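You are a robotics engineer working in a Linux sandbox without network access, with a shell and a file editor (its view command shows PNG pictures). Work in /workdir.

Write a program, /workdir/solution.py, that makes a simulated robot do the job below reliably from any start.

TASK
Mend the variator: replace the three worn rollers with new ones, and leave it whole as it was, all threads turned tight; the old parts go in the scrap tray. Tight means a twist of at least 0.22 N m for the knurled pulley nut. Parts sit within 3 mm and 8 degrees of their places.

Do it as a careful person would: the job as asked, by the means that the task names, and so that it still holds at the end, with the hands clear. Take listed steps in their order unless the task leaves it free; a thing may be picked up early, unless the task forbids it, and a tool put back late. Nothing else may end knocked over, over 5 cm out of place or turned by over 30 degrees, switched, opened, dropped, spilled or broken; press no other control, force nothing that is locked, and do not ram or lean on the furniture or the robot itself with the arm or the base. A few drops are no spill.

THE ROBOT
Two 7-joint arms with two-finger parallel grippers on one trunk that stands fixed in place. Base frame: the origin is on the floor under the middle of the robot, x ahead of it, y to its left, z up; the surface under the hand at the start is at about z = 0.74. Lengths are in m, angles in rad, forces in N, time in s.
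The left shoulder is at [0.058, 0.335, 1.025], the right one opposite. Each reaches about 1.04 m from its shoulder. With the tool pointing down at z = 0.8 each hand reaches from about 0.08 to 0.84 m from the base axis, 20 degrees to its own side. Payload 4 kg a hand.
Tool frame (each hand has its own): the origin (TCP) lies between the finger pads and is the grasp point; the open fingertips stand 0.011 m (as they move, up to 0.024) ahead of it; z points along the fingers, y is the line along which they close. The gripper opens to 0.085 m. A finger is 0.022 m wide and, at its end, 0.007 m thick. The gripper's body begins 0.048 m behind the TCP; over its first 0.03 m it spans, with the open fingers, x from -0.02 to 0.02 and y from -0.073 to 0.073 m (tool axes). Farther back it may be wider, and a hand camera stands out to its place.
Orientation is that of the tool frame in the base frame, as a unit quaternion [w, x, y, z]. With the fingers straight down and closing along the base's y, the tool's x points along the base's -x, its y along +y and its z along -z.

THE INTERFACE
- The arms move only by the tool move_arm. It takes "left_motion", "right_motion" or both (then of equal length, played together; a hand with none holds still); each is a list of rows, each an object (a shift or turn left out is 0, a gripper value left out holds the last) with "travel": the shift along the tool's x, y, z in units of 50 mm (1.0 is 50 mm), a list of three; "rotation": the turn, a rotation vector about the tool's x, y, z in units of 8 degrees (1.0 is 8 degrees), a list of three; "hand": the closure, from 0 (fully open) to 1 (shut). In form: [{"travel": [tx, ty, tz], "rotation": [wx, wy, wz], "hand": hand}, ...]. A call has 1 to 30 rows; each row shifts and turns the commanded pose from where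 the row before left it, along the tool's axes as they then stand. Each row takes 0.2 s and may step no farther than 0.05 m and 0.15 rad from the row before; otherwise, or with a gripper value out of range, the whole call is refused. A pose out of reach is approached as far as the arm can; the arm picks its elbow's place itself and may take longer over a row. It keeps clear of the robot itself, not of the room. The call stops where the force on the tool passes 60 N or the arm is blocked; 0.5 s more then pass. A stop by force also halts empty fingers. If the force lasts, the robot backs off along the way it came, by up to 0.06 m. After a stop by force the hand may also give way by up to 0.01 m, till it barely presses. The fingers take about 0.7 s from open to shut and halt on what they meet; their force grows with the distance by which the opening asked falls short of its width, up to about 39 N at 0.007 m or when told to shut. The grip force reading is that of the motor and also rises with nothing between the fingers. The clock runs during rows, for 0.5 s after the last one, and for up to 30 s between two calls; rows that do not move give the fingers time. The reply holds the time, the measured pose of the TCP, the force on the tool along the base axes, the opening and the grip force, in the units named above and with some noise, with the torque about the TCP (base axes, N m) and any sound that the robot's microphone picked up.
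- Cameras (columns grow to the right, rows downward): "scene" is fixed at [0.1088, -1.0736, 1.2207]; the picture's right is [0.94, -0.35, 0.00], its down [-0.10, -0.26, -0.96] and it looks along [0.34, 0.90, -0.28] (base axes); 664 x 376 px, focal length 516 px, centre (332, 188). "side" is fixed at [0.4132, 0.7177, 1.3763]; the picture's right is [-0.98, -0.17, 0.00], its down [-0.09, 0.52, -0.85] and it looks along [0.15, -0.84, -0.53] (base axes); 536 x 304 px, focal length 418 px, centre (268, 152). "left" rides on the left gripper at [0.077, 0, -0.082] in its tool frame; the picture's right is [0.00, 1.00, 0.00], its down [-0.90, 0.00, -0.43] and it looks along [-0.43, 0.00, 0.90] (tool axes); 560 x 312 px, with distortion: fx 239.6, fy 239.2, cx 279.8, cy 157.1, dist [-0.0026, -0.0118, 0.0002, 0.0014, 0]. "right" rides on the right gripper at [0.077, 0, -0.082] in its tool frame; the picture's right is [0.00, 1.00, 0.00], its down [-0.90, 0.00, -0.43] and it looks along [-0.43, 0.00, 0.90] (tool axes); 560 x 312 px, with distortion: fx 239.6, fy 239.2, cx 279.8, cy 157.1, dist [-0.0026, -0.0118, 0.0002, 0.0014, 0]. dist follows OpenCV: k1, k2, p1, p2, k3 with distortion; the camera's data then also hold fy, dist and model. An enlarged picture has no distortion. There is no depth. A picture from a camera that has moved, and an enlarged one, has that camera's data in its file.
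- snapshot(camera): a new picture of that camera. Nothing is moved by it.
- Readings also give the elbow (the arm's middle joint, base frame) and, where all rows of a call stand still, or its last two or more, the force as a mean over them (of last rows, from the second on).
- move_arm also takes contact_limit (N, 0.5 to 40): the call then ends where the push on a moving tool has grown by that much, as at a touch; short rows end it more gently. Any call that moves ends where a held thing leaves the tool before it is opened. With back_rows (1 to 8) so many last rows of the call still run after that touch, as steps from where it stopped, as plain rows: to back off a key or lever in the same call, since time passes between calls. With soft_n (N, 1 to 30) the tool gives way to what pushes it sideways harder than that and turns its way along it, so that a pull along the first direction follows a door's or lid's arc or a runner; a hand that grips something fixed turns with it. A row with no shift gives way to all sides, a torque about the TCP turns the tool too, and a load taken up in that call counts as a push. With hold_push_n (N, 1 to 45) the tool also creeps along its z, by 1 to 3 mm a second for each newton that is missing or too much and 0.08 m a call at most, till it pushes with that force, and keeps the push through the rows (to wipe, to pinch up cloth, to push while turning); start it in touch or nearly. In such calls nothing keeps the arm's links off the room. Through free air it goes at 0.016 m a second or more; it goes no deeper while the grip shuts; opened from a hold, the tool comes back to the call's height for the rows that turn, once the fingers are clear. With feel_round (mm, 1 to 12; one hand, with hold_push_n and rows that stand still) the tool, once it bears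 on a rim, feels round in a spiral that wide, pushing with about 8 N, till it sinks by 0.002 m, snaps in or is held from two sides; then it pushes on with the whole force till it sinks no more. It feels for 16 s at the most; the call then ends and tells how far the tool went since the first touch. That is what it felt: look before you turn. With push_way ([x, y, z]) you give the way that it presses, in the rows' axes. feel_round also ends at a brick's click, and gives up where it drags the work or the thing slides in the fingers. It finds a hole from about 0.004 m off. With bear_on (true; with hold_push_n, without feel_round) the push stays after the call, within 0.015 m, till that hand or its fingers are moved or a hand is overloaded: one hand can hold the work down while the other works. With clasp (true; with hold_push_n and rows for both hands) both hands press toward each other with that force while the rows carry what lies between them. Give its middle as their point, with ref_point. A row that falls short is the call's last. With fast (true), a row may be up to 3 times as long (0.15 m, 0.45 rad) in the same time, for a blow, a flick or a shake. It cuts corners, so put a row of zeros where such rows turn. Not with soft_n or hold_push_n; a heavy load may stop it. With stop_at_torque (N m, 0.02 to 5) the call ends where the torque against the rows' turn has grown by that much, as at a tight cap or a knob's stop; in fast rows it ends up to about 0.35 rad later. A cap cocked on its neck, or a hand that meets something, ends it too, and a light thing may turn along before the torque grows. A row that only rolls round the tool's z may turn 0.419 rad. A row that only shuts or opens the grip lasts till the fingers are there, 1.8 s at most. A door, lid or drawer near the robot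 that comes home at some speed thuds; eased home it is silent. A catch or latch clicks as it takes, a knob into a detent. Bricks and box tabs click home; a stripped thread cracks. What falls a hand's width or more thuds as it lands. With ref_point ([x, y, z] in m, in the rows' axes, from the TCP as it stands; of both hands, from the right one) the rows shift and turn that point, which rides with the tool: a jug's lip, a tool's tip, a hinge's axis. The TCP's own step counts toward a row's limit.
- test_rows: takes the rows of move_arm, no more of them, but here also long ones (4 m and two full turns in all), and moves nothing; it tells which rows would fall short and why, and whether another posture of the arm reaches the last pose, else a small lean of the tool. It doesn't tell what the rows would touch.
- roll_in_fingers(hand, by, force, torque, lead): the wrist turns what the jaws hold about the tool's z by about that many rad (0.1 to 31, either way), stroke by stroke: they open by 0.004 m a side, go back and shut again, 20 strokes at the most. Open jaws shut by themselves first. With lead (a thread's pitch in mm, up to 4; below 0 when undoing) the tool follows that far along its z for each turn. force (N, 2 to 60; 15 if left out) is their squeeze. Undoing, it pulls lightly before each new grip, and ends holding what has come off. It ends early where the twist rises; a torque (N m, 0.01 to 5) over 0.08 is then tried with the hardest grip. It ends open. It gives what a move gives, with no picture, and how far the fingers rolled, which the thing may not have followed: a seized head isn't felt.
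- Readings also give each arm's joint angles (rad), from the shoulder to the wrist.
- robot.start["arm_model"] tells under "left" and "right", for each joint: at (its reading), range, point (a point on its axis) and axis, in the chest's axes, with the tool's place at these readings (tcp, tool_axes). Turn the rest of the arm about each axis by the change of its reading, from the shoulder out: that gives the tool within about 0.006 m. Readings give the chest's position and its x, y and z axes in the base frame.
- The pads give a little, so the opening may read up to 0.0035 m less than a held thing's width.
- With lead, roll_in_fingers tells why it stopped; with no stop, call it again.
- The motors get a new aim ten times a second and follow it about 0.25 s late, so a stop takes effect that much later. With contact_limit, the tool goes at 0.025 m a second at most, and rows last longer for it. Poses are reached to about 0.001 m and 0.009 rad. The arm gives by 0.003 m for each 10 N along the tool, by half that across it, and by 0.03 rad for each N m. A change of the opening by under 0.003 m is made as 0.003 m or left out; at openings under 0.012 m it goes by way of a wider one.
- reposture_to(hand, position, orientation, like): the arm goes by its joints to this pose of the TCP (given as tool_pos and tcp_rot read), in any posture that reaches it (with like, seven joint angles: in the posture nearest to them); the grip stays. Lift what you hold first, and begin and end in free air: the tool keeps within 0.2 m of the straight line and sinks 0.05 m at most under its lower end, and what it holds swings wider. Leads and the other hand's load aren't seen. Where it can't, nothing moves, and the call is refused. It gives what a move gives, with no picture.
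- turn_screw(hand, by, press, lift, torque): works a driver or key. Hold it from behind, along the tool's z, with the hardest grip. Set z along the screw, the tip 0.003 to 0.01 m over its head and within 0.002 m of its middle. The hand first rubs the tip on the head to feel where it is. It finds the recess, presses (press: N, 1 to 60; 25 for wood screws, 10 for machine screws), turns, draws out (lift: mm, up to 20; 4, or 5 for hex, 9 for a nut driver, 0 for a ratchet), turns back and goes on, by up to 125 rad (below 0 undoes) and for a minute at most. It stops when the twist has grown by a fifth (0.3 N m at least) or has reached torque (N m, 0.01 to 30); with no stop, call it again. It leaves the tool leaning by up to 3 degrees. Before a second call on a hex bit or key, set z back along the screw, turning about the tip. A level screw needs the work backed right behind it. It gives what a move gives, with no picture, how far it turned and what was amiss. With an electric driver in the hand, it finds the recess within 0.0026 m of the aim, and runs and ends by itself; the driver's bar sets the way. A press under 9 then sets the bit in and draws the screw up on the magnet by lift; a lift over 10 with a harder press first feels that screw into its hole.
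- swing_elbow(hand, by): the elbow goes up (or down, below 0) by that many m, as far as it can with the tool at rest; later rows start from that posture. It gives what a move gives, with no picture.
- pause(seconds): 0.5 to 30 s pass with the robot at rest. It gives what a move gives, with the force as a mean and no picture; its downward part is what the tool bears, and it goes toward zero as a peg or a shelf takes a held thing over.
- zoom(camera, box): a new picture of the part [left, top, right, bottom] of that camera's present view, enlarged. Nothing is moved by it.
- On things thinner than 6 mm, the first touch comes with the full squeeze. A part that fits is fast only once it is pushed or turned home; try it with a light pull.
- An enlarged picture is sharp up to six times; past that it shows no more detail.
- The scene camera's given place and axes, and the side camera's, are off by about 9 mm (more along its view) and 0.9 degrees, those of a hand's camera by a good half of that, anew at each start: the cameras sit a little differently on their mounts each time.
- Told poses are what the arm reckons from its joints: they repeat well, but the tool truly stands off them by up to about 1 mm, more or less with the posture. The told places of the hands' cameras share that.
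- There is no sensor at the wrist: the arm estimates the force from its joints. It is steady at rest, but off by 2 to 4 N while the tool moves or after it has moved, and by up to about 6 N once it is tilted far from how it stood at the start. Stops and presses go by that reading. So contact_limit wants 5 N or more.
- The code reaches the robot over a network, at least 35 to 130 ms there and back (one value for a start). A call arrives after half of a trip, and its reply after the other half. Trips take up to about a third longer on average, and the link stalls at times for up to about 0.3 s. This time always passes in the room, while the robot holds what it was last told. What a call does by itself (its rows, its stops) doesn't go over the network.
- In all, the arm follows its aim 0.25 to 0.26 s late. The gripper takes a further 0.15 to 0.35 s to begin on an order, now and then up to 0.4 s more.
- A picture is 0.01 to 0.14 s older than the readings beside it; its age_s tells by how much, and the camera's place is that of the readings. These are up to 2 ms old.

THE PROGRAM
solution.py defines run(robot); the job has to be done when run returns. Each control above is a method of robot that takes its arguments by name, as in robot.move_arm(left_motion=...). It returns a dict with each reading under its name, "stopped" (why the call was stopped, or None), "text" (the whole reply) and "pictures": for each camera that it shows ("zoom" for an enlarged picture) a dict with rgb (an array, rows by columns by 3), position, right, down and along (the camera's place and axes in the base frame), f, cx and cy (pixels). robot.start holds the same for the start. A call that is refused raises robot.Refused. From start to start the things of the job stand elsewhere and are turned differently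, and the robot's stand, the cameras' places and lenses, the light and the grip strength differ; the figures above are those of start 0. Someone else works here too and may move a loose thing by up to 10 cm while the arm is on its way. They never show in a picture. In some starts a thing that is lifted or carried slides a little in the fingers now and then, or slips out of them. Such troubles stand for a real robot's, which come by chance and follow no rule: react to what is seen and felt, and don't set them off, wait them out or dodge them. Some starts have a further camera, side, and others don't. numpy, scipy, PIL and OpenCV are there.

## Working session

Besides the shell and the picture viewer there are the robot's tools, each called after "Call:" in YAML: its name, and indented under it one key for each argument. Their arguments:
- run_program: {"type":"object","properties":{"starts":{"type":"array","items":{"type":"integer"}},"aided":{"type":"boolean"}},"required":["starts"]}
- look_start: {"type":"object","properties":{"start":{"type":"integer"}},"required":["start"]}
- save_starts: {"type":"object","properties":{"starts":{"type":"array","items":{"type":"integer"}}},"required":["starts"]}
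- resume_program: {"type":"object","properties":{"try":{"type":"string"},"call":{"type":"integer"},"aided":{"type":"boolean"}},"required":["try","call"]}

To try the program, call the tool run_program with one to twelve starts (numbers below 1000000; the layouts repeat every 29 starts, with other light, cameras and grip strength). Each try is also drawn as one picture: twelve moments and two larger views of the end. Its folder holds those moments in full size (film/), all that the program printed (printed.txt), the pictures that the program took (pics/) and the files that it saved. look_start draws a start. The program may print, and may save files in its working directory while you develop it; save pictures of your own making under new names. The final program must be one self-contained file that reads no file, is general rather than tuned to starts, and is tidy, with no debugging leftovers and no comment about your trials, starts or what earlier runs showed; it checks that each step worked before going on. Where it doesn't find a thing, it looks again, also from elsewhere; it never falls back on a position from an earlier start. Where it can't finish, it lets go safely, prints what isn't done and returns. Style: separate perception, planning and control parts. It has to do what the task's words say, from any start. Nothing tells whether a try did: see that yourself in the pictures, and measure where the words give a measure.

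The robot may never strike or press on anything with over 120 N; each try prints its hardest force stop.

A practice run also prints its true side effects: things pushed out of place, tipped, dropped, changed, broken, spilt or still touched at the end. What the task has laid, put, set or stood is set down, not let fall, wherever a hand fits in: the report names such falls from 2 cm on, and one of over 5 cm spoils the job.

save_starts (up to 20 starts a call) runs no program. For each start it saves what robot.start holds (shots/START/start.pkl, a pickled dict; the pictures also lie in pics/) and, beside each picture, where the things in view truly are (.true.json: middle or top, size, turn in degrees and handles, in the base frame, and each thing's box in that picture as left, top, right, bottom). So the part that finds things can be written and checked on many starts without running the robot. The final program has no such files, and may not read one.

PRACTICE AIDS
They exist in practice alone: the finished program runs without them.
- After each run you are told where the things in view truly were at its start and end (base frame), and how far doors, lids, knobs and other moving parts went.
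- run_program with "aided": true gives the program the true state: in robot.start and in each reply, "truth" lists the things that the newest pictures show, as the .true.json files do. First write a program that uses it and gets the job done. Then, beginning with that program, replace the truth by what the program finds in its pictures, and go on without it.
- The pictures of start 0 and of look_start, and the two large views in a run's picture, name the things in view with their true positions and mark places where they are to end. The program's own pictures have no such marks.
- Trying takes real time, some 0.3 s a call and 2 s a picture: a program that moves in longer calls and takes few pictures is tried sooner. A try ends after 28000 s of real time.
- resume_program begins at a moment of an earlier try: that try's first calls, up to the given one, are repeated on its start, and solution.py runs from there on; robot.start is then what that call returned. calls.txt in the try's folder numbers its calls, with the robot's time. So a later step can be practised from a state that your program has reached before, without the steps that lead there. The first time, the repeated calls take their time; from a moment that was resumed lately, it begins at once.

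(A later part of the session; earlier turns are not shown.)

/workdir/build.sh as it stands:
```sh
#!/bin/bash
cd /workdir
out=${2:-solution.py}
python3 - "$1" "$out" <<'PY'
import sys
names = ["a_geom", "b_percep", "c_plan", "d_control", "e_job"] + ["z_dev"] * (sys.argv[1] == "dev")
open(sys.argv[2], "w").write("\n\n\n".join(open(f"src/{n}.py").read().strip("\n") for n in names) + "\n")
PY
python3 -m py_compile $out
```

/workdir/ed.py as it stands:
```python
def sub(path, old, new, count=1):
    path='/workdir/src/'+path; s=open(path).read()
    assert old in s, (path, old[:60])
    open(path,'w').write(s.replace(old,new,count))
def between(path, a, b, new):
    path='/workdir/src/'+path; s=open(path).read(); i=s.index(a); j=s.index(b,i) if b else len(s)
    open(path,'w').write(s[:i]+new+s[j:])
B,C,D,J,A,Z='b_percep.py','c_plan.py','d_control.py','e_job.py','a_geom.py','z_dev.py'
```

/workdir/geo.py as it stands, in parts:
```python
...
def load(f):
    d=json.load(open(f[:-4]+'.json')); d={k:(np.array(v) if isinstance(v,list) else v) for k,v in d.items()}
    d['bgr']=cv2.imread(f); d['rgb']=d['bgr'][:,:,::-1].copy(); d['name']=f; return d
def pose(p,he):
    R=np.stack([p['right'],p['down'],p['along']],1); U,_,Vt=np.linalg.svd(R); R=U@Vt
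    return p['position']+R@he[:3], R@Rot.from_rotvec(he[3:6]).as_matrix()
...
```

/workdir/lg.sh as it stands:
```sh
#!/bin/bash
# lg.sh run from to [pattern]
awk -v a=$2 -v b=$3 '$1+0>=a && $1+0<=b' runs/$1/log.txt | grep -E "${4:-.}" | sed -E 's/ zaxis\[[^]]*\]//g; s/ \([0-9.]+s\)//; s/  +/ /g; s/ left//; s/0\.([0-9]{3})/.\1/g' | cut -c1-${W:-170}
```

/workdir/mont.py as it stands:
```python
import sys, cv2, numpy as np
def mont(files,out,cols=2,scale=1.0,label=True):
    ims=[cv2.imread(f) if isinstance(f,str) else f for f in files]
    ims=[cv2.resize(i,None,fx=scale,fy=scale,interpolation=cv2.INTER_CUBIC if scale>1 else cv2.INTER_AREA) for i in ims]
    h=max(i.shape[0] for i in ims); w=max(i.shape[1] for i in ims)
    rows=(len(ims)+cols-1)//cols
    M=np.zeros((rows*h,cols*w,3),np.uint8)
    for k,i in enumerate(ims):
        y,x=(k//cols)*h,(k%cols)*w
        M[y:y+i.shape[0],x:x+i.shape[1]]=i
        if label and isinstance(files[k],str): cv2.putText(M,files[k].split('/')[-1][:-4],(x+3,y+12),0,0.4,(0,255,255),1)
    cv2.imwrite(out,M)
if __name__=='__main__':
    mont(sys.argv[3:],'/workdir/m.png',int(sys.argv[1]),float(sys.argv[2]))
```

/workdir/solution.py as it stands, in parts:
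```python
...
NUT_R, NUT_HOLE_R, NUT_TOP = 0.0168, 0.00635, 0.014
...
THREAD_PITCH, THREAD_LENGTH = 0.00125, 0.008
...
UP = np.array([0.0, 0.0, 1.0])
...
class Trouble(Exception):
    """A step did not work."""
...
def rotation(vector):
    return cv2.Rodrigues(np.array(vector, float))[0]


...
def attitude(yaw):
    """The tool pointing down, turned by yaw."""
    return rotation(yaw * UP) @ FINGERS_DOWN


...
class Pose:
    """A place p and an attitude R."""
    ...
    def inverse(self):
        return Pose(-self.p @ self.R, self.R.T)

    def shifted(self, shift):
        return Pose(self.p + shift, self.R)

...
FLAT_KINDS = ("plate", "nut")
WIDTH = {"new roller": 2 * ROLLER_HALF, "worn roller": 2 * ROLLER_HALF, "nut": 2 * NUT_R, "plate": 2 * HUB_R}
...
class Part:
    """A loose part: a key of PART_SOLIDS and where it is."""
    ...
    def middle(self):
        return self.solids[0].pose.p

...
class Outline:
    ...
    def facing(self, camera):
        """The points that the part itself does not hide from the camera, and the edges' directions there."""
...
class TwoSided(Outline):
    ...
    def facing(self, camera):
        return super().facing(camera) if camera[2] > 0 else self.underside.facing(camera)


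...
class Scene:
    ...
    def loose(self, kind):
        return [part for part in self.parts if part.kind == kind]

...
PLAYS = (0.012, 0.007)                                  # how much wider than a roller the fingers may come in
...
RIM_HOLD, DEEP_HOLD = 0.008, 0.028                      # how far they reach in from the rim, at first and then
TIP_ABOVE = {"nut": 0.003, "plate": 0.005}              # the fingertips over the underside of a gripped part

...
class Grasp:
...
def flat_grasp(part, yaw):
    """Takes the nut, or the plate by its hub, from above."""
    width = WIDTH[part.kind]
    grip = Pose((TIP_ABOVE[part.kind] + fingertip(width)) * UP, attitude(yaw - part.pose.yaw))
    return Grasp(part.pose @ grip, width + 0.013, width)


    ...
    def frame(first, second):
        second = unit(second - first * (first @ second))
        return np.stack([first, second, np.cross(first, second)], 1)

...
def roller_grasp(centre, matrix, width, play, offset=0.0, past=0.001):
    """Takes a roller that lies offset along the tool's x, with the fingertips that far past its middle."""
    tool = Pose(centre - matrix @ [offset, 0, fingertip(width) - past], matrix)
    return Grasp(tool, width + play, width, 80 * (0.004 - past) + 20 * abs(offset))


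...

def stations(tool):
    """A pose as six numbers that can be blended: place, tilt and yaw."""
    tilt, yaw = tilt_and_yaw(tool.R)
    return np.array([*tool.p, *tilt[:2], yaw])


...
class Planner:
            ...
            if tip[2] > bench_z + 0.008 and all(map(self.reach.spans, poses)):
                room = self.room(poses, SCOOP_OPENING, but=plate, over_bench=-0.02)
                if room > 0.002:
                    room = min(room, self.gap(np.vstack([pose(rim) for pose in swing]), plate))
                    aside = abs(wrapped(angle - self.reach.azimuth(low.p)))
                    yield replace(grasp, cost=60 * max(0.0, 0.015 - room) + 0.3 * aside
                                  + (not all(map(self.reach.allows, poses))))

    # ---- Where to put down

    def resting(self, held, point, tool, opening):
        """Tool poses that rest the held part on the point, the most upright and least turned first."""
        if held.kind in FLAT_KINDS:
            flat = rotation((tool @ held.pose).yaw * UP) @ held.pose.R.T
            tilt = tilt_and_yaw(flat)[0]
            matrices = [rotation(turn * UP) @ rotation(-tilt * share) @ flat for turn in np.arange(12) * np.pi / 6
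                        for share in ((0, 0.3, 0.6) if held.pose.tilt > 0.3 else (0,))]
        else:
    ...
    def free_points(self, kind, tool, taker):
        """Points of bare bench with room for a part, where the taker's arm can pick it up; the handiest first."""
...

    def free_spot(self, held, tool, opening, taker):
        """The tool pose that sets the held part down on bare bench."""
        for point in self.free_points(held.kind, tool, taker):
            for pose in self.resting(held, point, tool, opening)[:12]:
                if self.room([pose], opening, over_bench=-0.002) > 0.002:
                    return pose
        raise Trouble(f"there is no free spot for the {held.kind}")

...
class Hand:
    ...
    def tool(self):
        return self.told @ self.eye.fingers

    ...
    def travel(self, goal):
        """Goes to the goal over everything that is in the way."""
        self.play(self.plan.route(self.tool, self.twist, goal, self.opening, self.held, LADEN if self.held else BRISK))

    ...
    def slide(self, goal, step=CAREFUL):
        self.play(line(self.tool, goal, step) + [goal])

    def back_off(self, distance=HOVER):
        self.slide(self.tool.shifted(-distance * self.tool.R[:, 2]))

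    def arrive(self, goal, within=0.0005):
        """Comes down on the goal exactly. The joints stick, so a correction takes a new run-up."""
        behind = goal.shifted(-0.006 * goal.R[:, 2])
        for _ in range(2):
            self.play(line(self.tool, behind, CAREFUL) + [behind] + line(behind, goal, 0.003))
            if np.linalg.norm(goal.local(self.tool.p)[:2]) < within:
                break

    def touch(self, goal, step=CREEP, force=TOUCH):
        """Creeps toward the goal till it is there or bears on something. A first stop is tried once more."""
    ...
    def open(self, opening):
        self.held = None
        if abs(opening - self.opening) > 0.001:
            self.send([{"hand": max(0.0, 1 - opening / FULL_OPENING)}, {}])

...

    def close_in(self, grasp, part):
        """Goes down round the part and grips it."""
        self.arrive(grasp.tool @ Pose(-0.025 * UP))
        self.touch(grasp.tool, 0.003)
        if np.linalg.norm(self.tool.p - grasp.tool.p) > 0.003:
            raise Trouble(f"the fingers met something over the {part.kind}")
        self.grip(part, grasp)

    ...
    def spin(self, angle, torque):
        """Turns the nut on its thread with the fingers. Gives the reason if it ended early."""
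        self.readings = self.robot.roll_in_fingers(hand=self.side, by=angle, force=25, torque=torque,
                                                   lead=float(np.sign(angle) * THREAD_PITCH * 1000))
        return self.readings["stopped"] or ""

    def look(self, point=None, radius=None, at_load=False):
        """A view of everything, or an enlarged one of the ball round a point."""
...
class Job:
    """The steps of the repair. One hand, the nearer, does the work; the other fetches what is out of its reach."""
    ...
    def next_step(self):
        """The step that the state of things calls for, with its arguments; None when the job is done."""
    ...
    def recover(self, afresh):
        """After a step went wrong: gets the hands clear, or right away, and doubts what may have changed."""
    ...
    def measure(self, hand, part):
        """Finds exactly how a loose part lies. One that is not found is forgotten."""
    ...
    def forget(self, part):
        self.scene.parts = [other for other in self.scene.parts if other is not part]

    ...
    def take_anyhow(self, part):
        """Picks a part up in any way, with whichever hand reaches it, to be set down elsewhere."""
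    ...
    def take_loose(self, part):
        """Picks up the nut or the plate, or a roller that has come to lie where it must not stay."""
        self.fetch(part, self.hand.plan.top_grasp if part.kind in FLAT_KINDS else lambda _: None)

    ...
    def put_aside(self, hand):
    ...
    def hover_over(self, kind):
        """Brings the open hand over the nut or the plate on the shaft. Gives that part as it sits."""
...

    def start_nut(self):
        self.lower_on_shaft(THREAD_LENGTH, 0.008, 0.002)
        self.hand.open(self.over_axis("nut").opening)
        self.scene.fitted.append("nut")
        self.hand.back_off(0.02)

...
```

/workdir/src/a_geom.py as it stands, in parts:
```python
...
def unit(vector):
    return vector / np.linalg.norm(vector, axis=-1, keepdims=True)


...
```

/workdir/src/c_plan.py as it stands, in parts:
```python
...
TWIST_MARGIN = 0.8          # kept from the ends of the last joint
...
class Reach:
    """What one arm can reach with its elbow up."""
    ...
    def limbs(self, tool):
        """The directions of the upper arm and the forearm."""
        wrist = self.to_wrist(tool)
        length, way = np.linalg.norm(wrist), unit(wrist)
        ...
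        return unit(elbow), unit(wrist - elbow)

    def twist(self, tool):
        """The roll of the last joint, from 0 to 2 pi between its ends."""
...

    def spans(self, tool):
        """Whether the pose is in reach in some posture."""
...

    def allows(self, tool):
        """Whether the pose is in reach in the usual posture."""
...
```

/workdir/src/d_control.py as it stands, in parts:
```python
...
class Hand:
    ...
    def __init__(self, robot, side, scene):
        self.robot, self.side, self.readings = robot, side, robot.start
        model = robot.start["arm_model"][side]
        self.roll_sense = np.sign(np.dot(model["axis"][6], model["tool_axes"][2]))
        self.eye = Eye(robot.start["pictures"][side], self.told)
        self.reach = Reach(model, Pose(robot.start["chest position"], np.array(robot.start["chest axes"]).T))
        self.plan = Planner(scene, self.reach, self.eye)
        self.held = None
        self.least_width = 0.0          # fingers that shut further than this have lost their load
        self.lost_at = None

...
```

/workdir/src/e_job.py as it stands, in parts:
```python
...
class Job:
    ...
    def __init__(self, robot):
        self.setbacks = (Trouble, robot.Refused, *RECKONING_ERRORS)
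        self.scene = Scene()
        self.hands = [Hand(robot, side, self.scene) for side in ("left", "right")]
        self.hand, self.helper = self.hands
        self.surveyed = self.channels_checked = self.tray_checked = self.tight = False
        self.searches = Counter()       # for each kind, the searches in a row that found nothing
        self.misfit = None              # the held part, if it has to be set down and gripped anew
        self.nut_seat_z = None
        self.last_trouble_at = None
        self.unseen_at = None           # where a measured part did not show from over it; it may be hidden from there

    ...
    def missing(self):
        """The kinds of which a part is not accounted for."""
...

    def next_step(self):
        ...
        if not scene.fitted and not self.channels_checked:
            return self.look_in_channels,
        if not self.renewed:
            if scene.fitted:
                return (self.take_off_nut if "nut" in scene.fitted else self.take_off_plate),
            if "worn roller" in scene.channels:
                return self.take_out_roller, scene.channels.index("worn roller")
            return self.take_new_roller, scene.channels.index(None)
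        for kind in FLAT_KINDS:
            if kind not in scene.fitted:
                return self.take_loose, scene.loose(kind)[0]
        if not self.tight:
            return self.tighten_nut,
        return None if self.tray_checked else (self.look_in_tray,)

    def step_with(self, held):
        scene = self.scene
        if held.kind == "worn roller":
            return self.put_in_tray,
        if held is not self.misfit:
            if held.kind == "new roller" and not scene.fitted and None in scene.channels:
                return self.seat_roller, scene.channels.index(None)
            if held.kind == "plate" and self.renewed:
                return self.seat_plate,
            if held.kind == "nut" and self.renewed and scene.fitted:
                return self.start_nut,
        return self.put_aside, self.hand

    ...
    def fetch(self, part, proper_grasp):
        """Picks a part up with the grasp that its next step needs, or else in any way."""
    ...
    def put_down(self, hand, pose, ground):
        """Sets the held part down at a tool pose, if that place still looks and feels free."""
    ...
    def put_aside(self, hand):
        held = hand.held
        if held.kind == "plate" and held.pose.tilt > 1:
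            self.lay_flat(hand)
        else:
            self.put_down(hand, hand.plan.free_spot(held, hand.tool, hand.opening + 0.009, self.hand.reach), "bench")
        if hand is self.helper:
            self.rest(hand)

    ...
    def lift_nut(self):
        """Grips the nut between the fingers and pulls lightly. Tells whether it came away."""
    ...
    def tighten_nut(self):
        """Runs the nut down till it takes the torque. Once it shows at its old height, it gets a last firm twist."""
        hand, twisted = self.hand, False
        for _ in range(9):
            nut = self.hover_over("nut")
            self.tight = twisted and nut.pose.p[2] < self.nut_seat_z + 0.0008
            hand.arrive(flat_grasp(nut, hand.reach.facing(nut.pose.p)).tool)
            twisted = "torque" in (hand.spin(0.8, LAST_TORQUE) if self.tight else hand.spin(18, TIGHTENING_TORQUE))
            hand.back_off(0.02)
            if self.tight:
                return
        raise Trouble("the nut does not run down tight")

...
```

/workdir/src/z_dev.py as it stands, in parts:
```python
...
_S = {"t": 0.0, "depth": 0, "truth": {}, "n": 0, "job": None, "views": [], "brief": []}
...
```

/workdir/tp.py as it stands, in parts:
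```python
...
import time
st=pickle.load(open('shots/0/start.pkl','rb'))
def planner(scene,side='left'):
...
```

View /workdir/m.png

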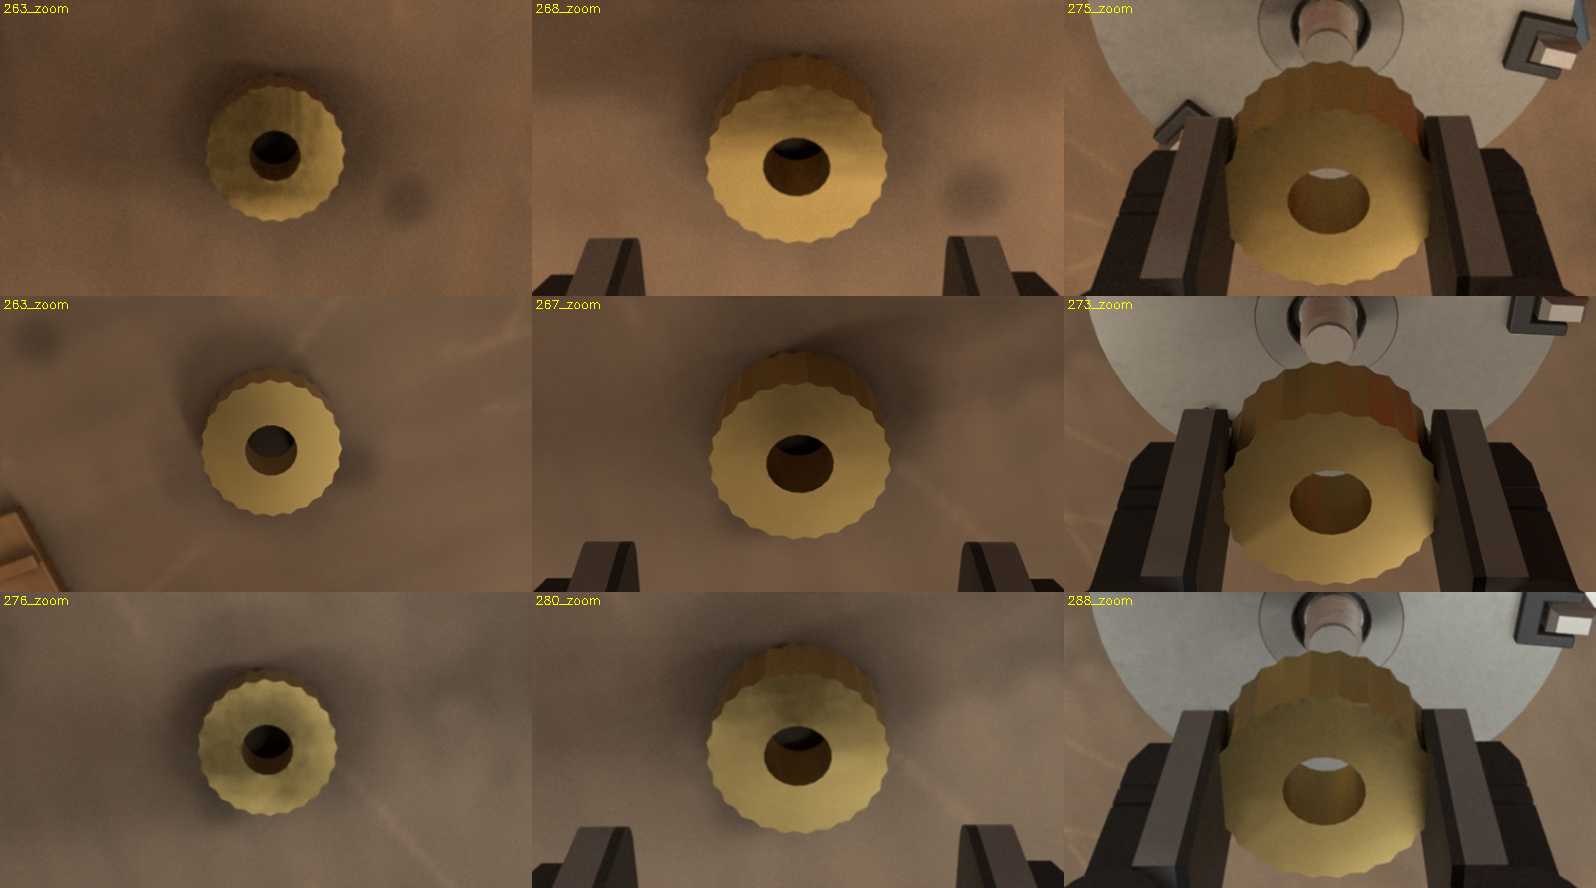

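```bash
cd /workdir && cat > e_.py <<'EOF'
from ed import *
sub(C, '''    # ---- Where to put down
''', '''    def turning_over(self, nut):
        """Two quarter turns of the lying nut, on its rim and on its other face: each a grasp and where it ends."""
        def leaning(frame, lean, offset):
            matrix = frame.R @ rotation([0, lean * np.pi / 4, 0])
            return roller_grasp(frame.p, matrix, WIDTH["nut"], PLAYS[0], 0.005 * offset, 0.0015)

        best, most = None, 0.002
        for yaw in np.arange(24) * np.pi / 12:
            flat = Pose(nut.middle, attitude(yaw))
            on_rim = flat.shifted((NUT_R - NUT_TOP / 2) * UP)
            grasps = [leaning(flat, 1, -1), leaning(on_rim, -1, -1), leaning(on_rim, 1, 1), leaning(flat, -1, 1)]
            poses = [pose for grasp in grasps for pose in (grasp.tool, grasp.hover)]
            if all(map(self.reach.allows, poses)):
                room = self.room(poses, grasps[0].opening, but=nut, over_bench=-0.02)
                if room > most:
                    best, most = [(grasps[0], grasps[1].tool), (grasps[2], grasps[3].tool)], room
        return best

    # ---- Where to put down
''')
sub(J, '''    def start_nut(self):
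''', '''    def turn_over_nut(self, nut):
        """Stands the nut on its rim and lays it on its other face. Where there is no room, it is moved first."""
        hand = self.hand
        self.measure(hand, nut)
        quarters = hand.plan.turning_over(nut) if nut.pose.tilt < 0.1 else None
        if quarters is None:
            self.scene.shunned.append(nut.pose.p)
            self.take_anyhow(nut)
            return
        hand.travel(quarters[0][0].hover)
        self.forget(nut)
        for grasp, end in quarters:
            hand.close_in(grasp, nut)
            hand.slide(hand.tool.shifted(0.03 * UP))
            hand.slide(end.shifted(0.02 * UP))
            hand.touch(end.shifted(-0.003 * UP), 0.0025)
            nut.pose = hand.tool @ hand.held.pose
            hand.open(grasp.opening)
            hand.back_off()
        self.nut_face_down = False
        self.scene.parts.append(Part("nut", Pose([*nut.middle[:2], self.scene.bench_z])))

    def start_nut(self):
''')
EOF
python3 e_.py && cat > x9.py <<'EOF'
def EXPERIMENT(robot):
    job = Job(robot)
    def until(cond, n=12):
        for _ in range(n):
            if cond():
                return
            step = job.next_step()
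            try:
                step[0](*step[1:])
            except Trouble as t:
                print("[", t, "]")
                job.recover(False)
    scene = job.scene
    until(lambda: scene.loose("nut"))
    hand = job.hand
    scene.channels = ["new roller", "sound roller"] * 3
    scene.parts = [p for p in scene.parts]
    def truth():
        robot.zoom(camera="scene", box=[0, 0, 664, 376])
        hand.look()
        return [(t["centre"], t["yaw"], t["tilt"]) for t in _S["truth"].get("knurled pulley nut", [])]
    print("before", truth())
    for _ in range(3):
        job.nut_face_down = True
        try:
            job.turn_over_nut(scene.loose("nut")[0])
        except Trouble as t:
            print("[", t, "]")
            break
        if hand.held:
            job.put_aside(hand)
        if not job.nut_face_down:
            break
    print("turned", truth())
    job.take_loose(scene.loose("nut")[0])
    job.start_nut()
    print("started", truth())
    for _ in range(2):
        nut = job.hover_over("nut")
        hand.arrive(flat_grasp(nut, hand.reach.facing(nut.pose.p)).tool)
        stop = hand.spin(6, 0.4)
        hand.back_off(0.02)
        print("spun", stop, truth())
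    _S["brief"].clear()
EOF
./build.sh dev && cat x9.py >> solution.py && python3 -m py_compile solution.py
```

```text
(no output)
```

Call:
run_program:
  starts: [141,136,139,144]
  aided: true

```text
start 141: the program ran to its end; ended at 314 s after 86 calls; force stops 0; side effects: none; picture: runs/045_start141/film.png
truly, at the start (base frame, m): blue roller middle [0.55, 0.076, 0.751], turned 82.0 degrees; blue roller middle [0.68, -0.162, 0.751], turned 90.0 degrees; yellow roller middle [0.66, 0.198, 0.801], turned 90.0 degrees; blue roller middle [0.536, -0.172, 0.751], turned -6.0 degrees; yellow roller middle [0.627, 0.141, 0.801], turned -150.0 degrees; ramp plate middle [0.661, 0.16, 0.822], turned -90.0 degrees; knurled pulley nut middle [0.66, 0.16, 0.838], turned -90.0 degrees; worn roller middle [0.627, 0.179, 0.801], turned 150.0 degrees; scrap tray top [0.683, -0.011, 0.744], turned -73.0 degrees; roller cradle middle [0.59, -0.06, 0.745], turned -90.0 degrees; roller cradle middle [0.73, 0.38, 0.745], turned -90.0 degrees
truly, at the end (base frame, m): blue roller middle [0.55, 0.076, 0.751], turned 82.0 degrees; blue roller middle [0.68, -0.162, 0.751], turned 90.0 degrees; yellow roller middle [0.66, 0.198, 0.801], turned 90.0 degrees; blue roller middle [0.536, -0.172, 0.751], turned -6.0 degrees; ramp plate middle [0.661, 0.16, 0.822], turned -90.0 degrees; knurled pulley nut middle [0.64, 0.31, 0.747], turned -79.0 degrees; worn roller middle [0.627, 0.179, 0.801], turned 150.0 degrees; scrap tray top [0.683, -0.011, 0.744], turned -73.0 degrees; roller cradle middle [0.73, 0.38, 0.745], turned -90.0 degrees; leaflet middle [0.932, 0.217, 0.873], turned -88.0 degrees; scrap tray middle [0.683, -0.011, 0.754], turned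 -73.0 degrees; roller cradle middle [0.59, -0.06, 0.745], turned -90.0 degrees; roller cradle middle [0.78, -0.06, 0.745], turned -90.0 degrees
before [([0.643, 0.313, 0.747], -84.0, 0)]
[ the nut slipped out of the fingers ]
turned [([0.64, 0.31, 0.747], -79.0, 0)]
314s take the nut slipped out of the fingers ; 314s ~~~~~~~~~~~~~~~~~~~~^^^^^^^^^^^^^
  File "solution.py", line 2629, in EXPERIMENT
    job.take_loose(scene.loose("nut")[0])
                   ~~~~~~~~~~~~~~~~~~^^^
IndexError: list index out of range

start 136: the program ran to its end; ended at 500 s after 178 calls; force stops 0; side effects: none; picture: runs/045_start136/film.png
truly, at the start (base frame, m): blue roller middle [0.513, -0.014, 0.751], turned 71.0 degrees; yellow roller middle [0.643, 0.041, 0.801], turned -30.0 degrees; blue roller middle [0.408, -0.125, 0.751], turned -171.0 degrees; blue roller middle [0.49, 0.077, 0.751], turned -154.0 degrees; yellow roller middle [0.577, 0.041, 0.801], turned -150.0 degrees; ramp plate middle [0.611, 0.06, 0.822], turned -90.0 degrees; knurled pulley nut middle [0.61, 0.06, 0.838], turned -90.0 degrees; worn roller middle [0.61, 0.022, 0.801], turned -90.0 degrees; scrap tray top [0.627, -0.106, 0.744], turned -101.0 degrees; roller cradle middle [0.54, -0.16, 0.745], turned -90.0 degrees; scrap tray middle [0.627, -0.106, 0.754], turned -101.0 degrees
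truly, at the end (base frame, m): blue roller middle [0.513, -0.014, 0.751], turned 71.0 degrees; yellow roller middle [0.643, 0.041, 0.801], turned -30.0 degrees; blue roller middle [0.408, -0.125, 0.751], turned -171.0 degrees; blue roller middle [0.49, 0.077, 0.751], turned -154.0 degrees; yellow roller middle [0.577, 0.041, 0.801], turned -150.0 degrees; ramp plate middle [0.61, 0.06, 0.822], turned -90.0 degrees; knurled pulley nut middle [0.61, 0.06, 0.843], turned -62.0 degrees; worn roller middle [0.61, 0.022, 0.801], turned -90.0 degrees; scrap tray top [0.627, -0.106, 0.744], turned -101.0 degrees; scrap tray middle [0.627, -0.106, 0.754], turned -101.0 degrees; roller cradle middle [0.68, 0.28, 0.745], turned -90.0 degrees; roller cradle middle [0.54, -0.16, 0.745], turned -90.0 degrees; roller cradle middle [0.73, -0.16, 0.745], turned -90.0 degrees; leaflet middle [0.899, 0.077, 0.873], turned -84.0 degrees
before [([0.597, 0.216, 0.747], -94.0, 0)]
turned [([0.42, 0.008, 0.747], -124.0, 0)]
started [([0.61, 0.06, 0.845], -104.0, 0)]
spun  [([0.61, 0.06, 0.844], -78.0, 0)]
spun  [([0.61, 0.06, 0.843], -62.0, 0)]
500s END

start 139: the program ran to its end; ended at 493 s after 163 calls; force stops 0; side effects: none; picture: runs/045_start139/film.png
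truly, at the start (base frame, m): blue roller middle [0.763, 0.049, 0.751], turned -88.0 degrees; yellow roller middle [0.693, -0.059, 0.801], turned -30.0 degrees; blue roller middle [0.789, -0.041, 0.751], turned 25.0 degrees; blue roller middle [0.753, -0.134, 0.751], turned 5.0 degrees; yellow roller middle [0.627, -0.059, 0.801], turned -150.0 degrees; ramp plate middle [0.661, -0.04, 0.822], turned -90.0 degrees; knurled pulley nut middle [0.66, -0.04, 0.838], turned -90.0 degrees; worn roller middle [0.66, -0.078, 0.801], turned -90.0 degrees; worn roller middle [0.627, -0.021, 0.801], turned 150.0 degrees; scrap tray top [0.511, -0.073, 0.744], turned -64.0 degrees; roller cradle middle [0.73, 0.18, 0.745], turned -90.0 degrees; scrap tray middle [0.511, -0.073, 0.754], turned -64.0 degrees; roller cradle middle [0.59, -0.26, 0.745], turned -90.0 degrees
truly, at the end (base frame, m): blue roller middle [0.763, 0.049, 0.751], turned -88.0 degrees; yellow roller middle [0.693, -0.059, 0.801], turned -30.0 degrees; blue roller middle [0.789, -0.041, 0.751], turned 25.0 degrees; blue roller middle [0.753, -0.134, 0.751], turned 5.0 degrees; yellow roller middle [0.627, -0.059, 0.801], turned -150.0 degrees; ramp plate middle [0.661, -0.04, 0.822], turned -90.0 degrees; knurled pulley nut middle [0.66, -0.04, 0.838], turned 171.0 degrees; worn roller middle [0.66, -0.078, 0.801], turned -90.0 degrees; worn roller middle [0.627, -0.021, 0.801], turned 150.0 degrees; scrap tray top [0.511, -0.073, 0.744], turned -64.0 degrees; scrap tray middle [0.511, -0.073, 0.754], turned -64.0 degrees; roller cradle middle [0.59, -0.26, 0.745], turned -90.0 degrees; roller cradle middle [0.73, 0.18, 0.745], turned -90.0 degrees; leaflet middle [0.924, -0.119, 0.873], turned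 -89.0 degrees; roller cradle middle [0.78, -0.26, 0.745], turned -90.0 degrees
before [([0.677, -0.184, 0.747], -114.0, 0)]
turned [([0.694, -0.263, 0.747], 113.0, 180)]
started [([0.66, -0.04, 0.838], 138.0, 180)]
spun  [([0.661, -0.04, 0.838], 155.0, 180)]
spun  [([0.66, -0.04, 0.838], 171.0, 180)]
493s END

start 144: the program ran to its end; ended at 516 s after 181 calls; force stops 0; side effects: none; picture: runs/045_start144/film.png
truly, at the start (base frame, m): blue roller middle [0.722, -0.213, 0.751], turned 134.0 degrees; blue roller middle [0.723, 0.246, 0.751], turned 151.0 degrees; blue roller middle [0.527, 0.046, 0.751], turned -18.0 degrees; yellow roller middle [0.677, 0.091, 0.801], turned -150.0 degrees; ramp plate middle [0.711, 0.11, 0.822], turned -90.0 degrees; knurled pulley nut middle [0.71, 0.11, 0.838], turned -90.0 degrees; worn roller middle [0.71, 0.072, 0.801], turned -90.0 degrees; worn roller middle [0.677, 0.129, 0.801], turned 150.0 degrees; scrap tray top [0.726, -0.109, 0.744], turned -81.0 degrees; roller cradle middle [0.64, -0.11, 0.745], turned -90.0 degrees; scrap tray middle [0.726, -0.109, 0.754], turned -81.0 degrees; roller cradle middle [0.78, 0.33, 0.745], turned -90.0 degrees
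truly, at the end (base frame, m): blue roller middle [0.722, -0.213, 0.751], turned 134.0 degrees; blue roller middle [0.723, 0.246, 0.751], turned 151.0 degrees; blue roller middle [0.527, 0.046, 0.751], turned -18.0 degrees; yellow roller middle [0.677, 0.091, 0.801], turned -150.0 degrees; ramp plate middle [0.711, 0.11, 0.822], turned -90.0 degrees; knurled pulley nut middle [0.71, 0.11, 0.838], turned 65.0 degrees; worn roller middle [0.71, 0.072, 0.801], turned -90.0 degrees; worn roller middle [0.677, 0.129, 0.801], turned 150.0 degrees; scrap tray top [0.726, -0.109, 0.744], turned -81.0 degrees; scrap tray middle [0.726, -0.109, 0.754], turned -81.0 degrees; roller cradle middle [0.78, 0.33, 0.745], turned -90.0 degrees; roller cradle middle [0.64, -0.11, 0.745], turned -90.0 degrees; roller cradle middle [0.83, -0.11, 0.745], turned -90.0 degrees; leaflet middle [0.993, -0.001, 0.873], turned -95.0 degrees
before [([0.566, 0.136, 0.747], -97.0, 0)]
turned [([0.645, 0.281, 0.747], 53.0, 180)]
started [([0.71, 0.11, 0.838], 35.0, 180)]
spun  [([0.709, 0.11, 0.838], 51.0, 180)]
spun  [([0.71, 0.11, 0.838], 65.0, 180)]
516s END
```

```bash
cd /workdir && cat > t8.py <<'EOF'
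from dv import *
st=pickle.load(open('shots/0/start.pkl','rb'))
chest=Pose(st["chest position"], np.array(st["chest axes"]).T)
reach=Reach(st["arm_model"]["left"],chest)
def leaning(frame, lean, offset):
    matrix = frame.R @ rotation([0, lean * np.pi / 4, 0])
    return roller_grasp(frame.p, matrix, WIDTH["nut"], PLAYS[0], 0.005 * offset, 0.0015)
def why(tool):
    if not reach.spans(tool): return 's'
    upper, fore = reach.limbs(tool)
    bend = np.cross(fore, tool.R[:, 2])
    if not fore @ tool.R[:, 2] > -0.35: return 'f'
    if not bend @ unit(np.cross(upper, fore)) > 0.2: return 'b'
    if not abs(reach.twist(tool) - np.pi) < np.pi - TWIST_MARGIN: return 't'
    return '.'
for r in np.arange(0.40,0.72,0.03):
    p=np.array([reach.shoulder[0]+r,reach.shoulder[1],0.747])
    rows=[]
    for lean in (1,-1):
        s=''
        for yaw in np.arange(48)*np.pi/24:
            g=leaning(Pose(p,attitude(yaw)),lean,-1); a,b=why(g.tool),why(g.hover)
            s+=a if a!='.' else b
        rows.append(s)
    print(f"{r:.2f}",*rows,sum(a==b=='.' for a,b in zip(*rows)))
EOF
python3 t8.py; W=220 ./lg.sh 045_start139 280 420 "turn_over|travel|touch|grip|arrive|TROUBLE|>>" | tail -32
```

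```text
0.40 ttttttttttttttttbbsssssssssssssbbttttttttttttttt sssssssbb...............................bbssssss 0
0.43 ttttttttttttttttbbbsssssssssssbbbttttttttttttttt ssssssbbb.............fffff.............bbbsssss 0
0.46 ttttttttttttttttbbbbsssssssssbbbbttttttttttttttt sssssbbbb...........fffsssfff...........bbbbssss 0
0.49 ffffttttttttttttbbbbbsssssssbbbbbttttttttttttfff ssssbbbbb..........fsffsssffsf..........bbbbbsss 0
0.52 sssssftttttttttttbbbbbbsssbbbbbbtttttttttttfssss ssbbbbbb.........fsfsssssssssfsf.........bbbbbbs 0
0.55 sssssssttttttttttbbbbbbbbbbbbbbbttttttttttssssss bbbbbbbb........fsssssssssssssssf........bbbbbbb 0
0.58 sssssssstt....tttbbbbbbbbbbbbbbbttt....ttsssssss bbbbbbbb.......sssssssssssssssssss.......bbbbbbb 8
0.61 ssssssssss.......bbbbbbbbbbbbbbb.......sssssssss bbbbbbbb......sssssssssssssssssssss......bbbbbbb 8
0.64 sssssssssss.......bbbbbbbbbbbbb.......ssssssssss bbbbbbb......sssssssssssssssssssssss......bbbbbb 4
0.67 ssssssssssss......bbbbbbbbbbbbb......sssssssssss bbbbbbb......sssssssssssssssssssssss......bbbbbb 2
0.70 sssssssssssss.....bbbbbbbbbbbbb.....ssssssssssss bbbbbbb.....sssssssssssssssssssssssss.....bbbbbb 0
 314.0 #75 travel right P(.6487,-.1920,.8487|y13.6) at P(.6484,-.1915,.8485|y13.6) tw3.17/3.14 o.0473 F[0.4, -1.2, -0.2]
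 315.2 #77 travel right P(.6487,-.1920,.8487|y13.6) at P(.6482,-.1923,.8490|y13.6) tw3.17/3.14 o.0473 F[1.1, -1.6, -0.1]
 318.8 #79 travel right P(.6719,-.1558,.8487|y-84.5) at P(.6720,-.1553,.8493|y-84.5) tw1.59/1.38 o.0473 F[0.3, -1.1, 0.0]
 323.2 #81 travel right P(.6767,-.1839,.8114|y15.0) at P(.6772,-.1839,.8115|y15.1) tw3.19/3.17 o.0473 F[-0.5, 0.3, 0.7]
 326.7 #84 arrive P(.6766,-.1840,.7914|y15.0) errs [-0.7 0.7 1. ] [ 0.5 -0.3 -0.4]
 329.1 #85 touch right P(.6766,-.1840,.7664|y15.0) .0030 -> False err_mm [-0. -0.6 -0.4] F[0.3, -0.1, 0.9]
 331.1 #86 grip right nut:P(.6766,-.1840,.7402|y-179.4) G(P(.6766,-.1840,.7664|y15.0) o.047 w.034) at P(.6766,-.1838,.7671|y14.9) tw3.19/3.16 o.0336 F[0.0, 0.1, 0.9]
 334.7 #88 travel right P(.6920,-.2638,.8118|y15.1) at P(.6922,-.2647,.8113|y14.9) tw3.31/3.29 o.0336 F[1.2, -0.5, -1.2]
 339.4 #92 touch right P(.6923,-.2639,.7636|y15.1) .0025 -> False err_mm [ 0.2 0.3 -3.6] F[-1.7, -0.5, 5.7]
 342.9 #94 turn_over_nut nut:P(.6920,-.2640,.7399|y-179.3)
 345.6 #96 travel right P(.6639,-.2685,.8487|y6.3) at P(.6632,-.2693,.8485|y6.4) tw3.18/3.15 o.0468 F[0.8, -1.2, 0.2]
 346.7 #98 travel right P(.6639,-.2685,.8487|y6.3) at P(.6641,-.2682,.8488|y6.4) tw3.18/3.15 o.0468 F[0.6, -1.3, 0.3]
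 350.4 #100 travel right P(.6916,-.2355,.8487|y-91.8) at P(.6919,-.2353,.8489|y-91.9) tw1.59/1.38 o.0468 F[0.2, -0.9, 0.7]
 352.7 #102 travel right P(.6929,-.2202,.7980|y-90.0) at P(.6928,-.2204,.7982|y-89.8) tw1.22/1.04 o.0468 F[-4.3, -1.7, -0.5]
 356.2 #104 arrive P(.6929,-.2344,.7838|y-90.0) errs [-0.4 0.5 0.4] [ 0.4 -0.7 -0.3]
 358.5 #105 touch right P(.6929,-.2521,.7662|y-90.0) .0030 -> False err_mm [0.6 0.5 0.5] F[-3.5, -0.7, 0.2]
 360.3 #106 grip right nut:P(.6929,-.2639,.7402|y-179.3) G(P(.6929,-.2521,.7662|y-90.0) o.046 w.034) at P(.6924,-.2524,.7664|y-89.8) tw1.22/0.99 o.0315 F[-3.6, -1.0, 0.4]
 367.9 #109 touch right P(.6929,-.2828,.7659|y-90.0) .0025 -> False err_mm [-1.2 -0.6 -1.2] F[2.9, 3.9, 4.0]
 376.7 #113 arrive P(.6929,-.2273,.7866|y-90.0) errs [-0.6 0.8 -0.2] [-0.1 -0. 0.2]
 379.1 #114 touch right P(.6929,-.2450,.7689|y-90.0) .0030 -> False err_mm [-0.4 -0. 0.2] F[-3.7, -0.9, 1.7]
 380.6 #115 grip right nut:P(.6939,-.2568,.7559|y-179.9) G(P(.6929,-.2450,.7689|y-90.0) o.046 w.034) at P(.6933,-.2451,.7682|y-90.3) tw1.21/0.99 o.0315 F[-2.3, -1.6, 0.6]
 388.1 #118 touch right P(.6929,-.2758,.7632|y-90.0) .0025 -> False err_mm [-0.7 -0.5 -1. ] F[3.5, 2.4, 3.1]
 394.9 #123 travel right P(.6723,-.2455,.8487|y-42.8) at P(.6723,-.2460,.8484|y-43.1) tw2.36/2.26 o.0456 F[-0.2, 0.6, 0.9]
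 396.0 #125 travel right P(.6723,-.2455,.8487|y-42.8) at P(.6724,-.2454,.8495|y-42.6) tw2.36/2.25 o.0456 F[0.2, 0.4, 1.1]
 399.7 #127 travel right P(.6791,-.2880,.8487|y55.4) at P(.6791,-.2877,.8478|y55.3) tw3.94/4.04 o.0456 F[0.7, -0.4, 0.5]
 402.3 #129 travel right P(.6934,-.2628,.8113|y-0.0) at P(.6934,-.2631,.8109|y0.1) tw3.05/3.03 o.0456 F[-0.3, 0.7, 1.7]
 404.2 #131 arrive P(.6931,-.2631,.7914|y-0.0) errs [ 0.2 0. -0.1]
 406.6 #132 touch right P(.6931,-.2631,.7664|y-0.0) .0030 -> False err_mm [0. 0.3 0.1] F[0.2, 0.2, 1.5]
 408.3 #133 grip right nut:P(.6931,-.2631,.7401|y0.0) G(P(.6931,-.2631,.7664|y-0.0) o.047 w.034) at P(.6929,-.2636,.7663|y0.2) tw3.06/3.04 o.0313 F[0.5, 0.5, 0.7]
 412.8 #135 travel right P(.6596,-.0408,.9021|y26.0) at P(.6600,-.0404,.9019|y25.8) tw3.12/3.14 o.0313 F[-0.7, 0.1, -1.3]
 416.1 #138 arrive P(.6599,-.0401,.8739|y25.8) errs [0.1 0.5 0.6] [-0.1 -0. 0.1]
 419.4 #140 touch right P(.6599,-.0401,.8639|y25.8) -> True err_mm [ 0.3 -0.6 -5.1] F[-1.7, -1.9, 12.4]
```

```bash
cd /workdir && cat > t8.py <<'EOF'
from dv import *
st=pickle.load(open('shots/0/start.pkl','rb'))
chest=Pose(st["chest position"], np.array(st["chest axes"]).T)
reach=Reach(st["arm_model"]["left"],chest)
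def leaning(frame, lean, offset):
    matrix = frame.R @ rotation([0, np.radians(lean), 0])
    return roller_grasp(frame.p, matrix, WIDTH["nut"], PLAYS[0], 0.005 * offset, 0.0015)
for leans in ((45,-45),(40,-45),(37,-45),(35,-45),(42,-42),(40,-40)):
  out=[]
  for r in np.arange(0.44,0.72,0.02):
    p=np.array([reach.shoulder[0]+r,reach.shoulder[1],0.747])
    n=0
    for yaw in np.arange(48)*np.pi/24:
        gs=[leaning(Pose(p+z*UP,attitude(yaw)),l,o) for l in leans for z,o in ((0,-1),(0.01,1))]
        n+=all(reach.allows(g.tool) and reach.allows(g.hover) and reach.allows(g.tool.shifted(0.03*UP)) for g in gs)
    out.append(f"{r:.2f}:{n}")
  print(leans,*out)
EOF
python3 t8.py
```

```text
(45, -45) 0.44:0 0.46:0 0.48:0 0.50:0 0.52:0 0.54:0 0.56:0 0.58:8 0.60:10 0.62:6 0.64:2 0.66:2 0.68:0 0.70:0
(40, -45) 0.44:0 0.46:0 0.48:0 0.50:0 0.52:0 0.54:0 0.56:8 0.58:10 0.60:10 0.62:8 0.64:4 0.66:2 0.68:0 0.70:0
(37, -45) 0.44:0 0.46:0 0.48:0 0.50:0 0.52:0 0.54:6 0.56:10 0.58:10 0.60:12 0.62:8 0.64:4 0.66:2 0.68:0 0.70:0
(35, -45) 0.44:0 0.46:0 0.48:0 0.50:0 0.52:4 0.54:10 0.56:10 0.58:10 0.60:12 0.62:8 0.64:4 0.66:4 0.68:0 0.70:0
(42, -42) 0.44:0 0.46:0 0.48:0 0.50:0 0.52:0 0.54:0 0.56:0 0.58:12 0.60:10 0.62:6 0.64:6 0.66:2 0.68:0 0.70:0
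(40, -40) 0.44:0 0.46:0 0.48:0 0.50:0 0.52:0 0.54:0 0.56:8 0.58:12 0.60:10 0.62:10 0.64:6 0.66:2 0.68:2 0.70:0
```

```bash
cd /workdir && cat > e_.py <<'EOF'
from ed import *
between(C, '''    def turning_over(self, nut):''', '''    # ---- Where to put down''', '''    def turning_grasp(self, nut):
        """The grasp with most room that begins turning a lying nut over, if there is one."""
        best, most = None, 0.002
        for yaw in np.arange(24) * np.pi / 12:
            grasps = turning_over(Pose(nut.middle, attitude(yaw)))
            poses = [pose for grasp in grasps for pose in (grasp.tool, grasp.hover)]
            if nut.pose.tilt < 0.1 and all(map(self.reach.allows, poses)):
                room = self.room(poses, grasps[0].opening, but=nut, over_bench=-0.02)
                if room > most:
                    best, most = grasps[0], room
        return best

''')
sub(C, '''def stations(tool):''', '''def turning_over(middle):
    """The nut's grasps as it lies, stood on its rim, taken from its other face, and laid down again.

    middle is a hanging tool's pose in the middle of the lying nut. The grasps lean from it to each side in turn.
    """
    on_rim = middle.shifted((NUT_R - NUT_TOP / 2) * UP)
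    return [roller_grasp(at.p, at.R @ rotation([0, lean * TURNING_LEAN, 0]), WIDTH["nut"], 0.02, 0.005 * side, 0.0015)
            for at, lean, side in ((middle, 1, -1), (on_rim, -1, -1), (on_rim, 1, 1), (middle, -1, 1))]


def stations(tool):''')
sub(C, '''TIP_ABOVE = {''', '''TURNING_LEAN = np.radians(40)                           # of fingers that turn the nut over
TIP_ABOVE = {''')
between(C, '''    def free_spot(self, held, tool, opening, taker):''', '''            for pose in self.resting(held, point, tool, opening)[:12]:''', '''    def free_spot(self, held, tool, opening, taker, to_turn_over):
        """The tool pose that sets the held part down on bare bench, for the taker's planner to go on with."""
        for point in self.free_points(held.kind, tool, taker.reach):
            if to_turn_over and not taker.turning_grasp(Part(held.kind, Pose(point))):
                continue
''')
between(J, '''    def turn_over_nut(self, nut):''', '''    def start_nut(self):''', '''    def turn_over_nut(self, nut):
        """Stands the nut on its rim and lays it on its other face. Where there is no room, it is first moved."""
        hand = self.hand
        self.fetch(nut, hand.plan.turning_grasp)
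        if hand.held in (None, self.misfit):
            return
        _, stood, regrip, laid = turning_over(Pose(nut.middle, hand.tool.R @ rotation([0, -TURNING_LEAN, 0])))
        hand.release_at(stood)
        hand.close_in(regrip, Part("nut", regrip.tool @ laid.tool.inverse() @ nut.pose))
        self.nut_face_down = False
        hand.slide(hand.tool.shifted(0.03 * UP))
        hand.release_at(laid)
        self.scene.parts.append(nut)

''')
sub(D, '''    def close_in(self, grasp, part):''', '''    def release_at(self, grasp):
        """Sets the held part down nearby, so that the hand holds it as in the grasp, and leaves it there."""
        self.slide(grasp.tool.shifted(0.02 * UP))
        self.touch(grasp.tool.shifted(-0.003 * UP), 0.0025)
        self.open(grasp.opening)
        self.back_off()

    def close_in(self, grasp, part):''')
sub(J, '''            self.put_down(hand, hand.plan.free_spot(held, hand.tool, hand.opening + 0.009, self.hand.reach), "bench")
''', '''            to_turn_over = held.kind == "nut" and self.nut_face_down
            pose = hand.plan.free_spot(held, hand.tool, hand.opening + 0.009, self.hand.plan, to_turn_over)
            self.put_down(hand, pose, "bench")
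''')
sub(J, '''        self.nut_seat_z = None
''', '''        self.nut_seat_z = None
        self.nut_face_down = False      # its faces look alike, but it catches the thread only the right way up
''')
sub(J, '''        for kind in FLAT_KINDS:
            if kind not in scene.fitted:
                return self.take_loose, scene.loose(kind)[0]
''', '''        if "plate" not in scene.fitted:
            return self.take_loose, scene.loose("plate")[0]
        if "nut" not in scene.fitted:
            return (self.turn_over_nut if self.nut_face_down else self.take_loose), scene.loose("nut")[0]
''')
sub(J, '''            if held.kind == "nut" and self.renewed and scene.fitted:''', '''            if held.kind == "nut" and self.renewed and scene.fitted and not self.nut_face_down:''')
between(J, '''        for _ in range(9):
            nut = self.hover_over("nut")
            self.tight''', '''            twisted = "torque" in''', '''        for attempt in range(6):
            nut = self.hover_over("nut")
            rise = nut.pose.p[2] - self.nut_seat_z
            self.tight = twisted and rise < 0.0008
            hand.arrive(flat_grasp(nut, hand.reach.facing(nut.pose.p)).tool)
            self.nut_face_down = attempt == 0 and rise < THREAD_LENGTH / 2 and self.lift_nut()
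            if self.nut_face_down:
                raise Trouble("the nut has slid down without catching its thread")
''')
EOF
python3 e_.py && cat > x9.py <<'EOF'
def EXPERIMENT(robot):
    job = Job(robot)
    scene = job.scene
    def until(cond, n=14):
        for _ in range(n):
            if cond():
                return
            step = job.next_step()
            try:
                step[0](*step[1:])
            except job.setbacks as t:
                print(f"[{step[0].__name__}: {t}]", end=" ")
                job.recover(False)
    def truth():
        robot.zoom(camera="scene", box=[0, 0, 664, 376])
        job.hand.look()
        return [(t["centre"], t["tilt"]) for t in _S["truth"].get("knurled pulley nut", [])]
    until(lambda: scene.loose("nut"))
    scene.channels = ["new roller", "sound roller"] * 3
    job.missing = lambda: [k for k in Job.missing(job) if k in FLAT_KINDS]
    job.nut_face_down = True
    until(lambda: not job.nut_face_down and scene.loose("nut"))
    print("turned", truth(), end=" ")
    until(lambda: job.nut_face_down or job.tight)
    print("noticed", job.nut_face_down, end=" ")
    until(lambda: job.tight)
    print("end", job.tight, truth())
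    _S["brief"].clear()
EOF
./build.sh dev && cat x9.py >> solution.py && python3 -m py_compile solution.py && sed -n '/def tighten_nut/,/does not run down/p' src/e_job.py
```

```text
    def tighten_nut(self):
        """Runs the nut down till it takes the torque. Once it shows at its old height, it gets a last firm twist."""
        hand, twisted = self.hand, False
        for attempt in range(6):
            nut = self.hover_over("nut")
            rise = nut.pose.p[2] - self.nut_seat_z
            self.tight = twisted and rise < 0.0008
            hand.arrive(flat_grasp(nut, hand.reach.facing(nut.pose.p)).tool)
            self.nut_face_down = attempt == 0 and rise < THREAD_LENGTH / 2 and self.lift_nut()
            if self.nut_face_down:
                raise Trouble("the nut has slid down without catching its thread")
            twisted = "torque" in (hand.spin(0.8, LAST_TORQUE) if self.tight else hand.spin(18, TIGHTENING_TORQUE))
            hand.back_off(0.02)
            if self.tight:
                return
        raise Trouble("the nut does not run down tight")
```

```bash
cd /workdir && cat > e_.py <<'EOF'
from ed import *
sub(J, '''        if hand.held in (None, self.misfit):
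            return
''', '''        if hand.held in (None, self.misfit):
            self.scene.shunned.append(nut.pose.p)
            return
''')
EOF
python3 e_.py && ./build.sh dev && cat x9.py >> solution.py && python3 -m py_compile solution.py
```

```text
(no output)
```

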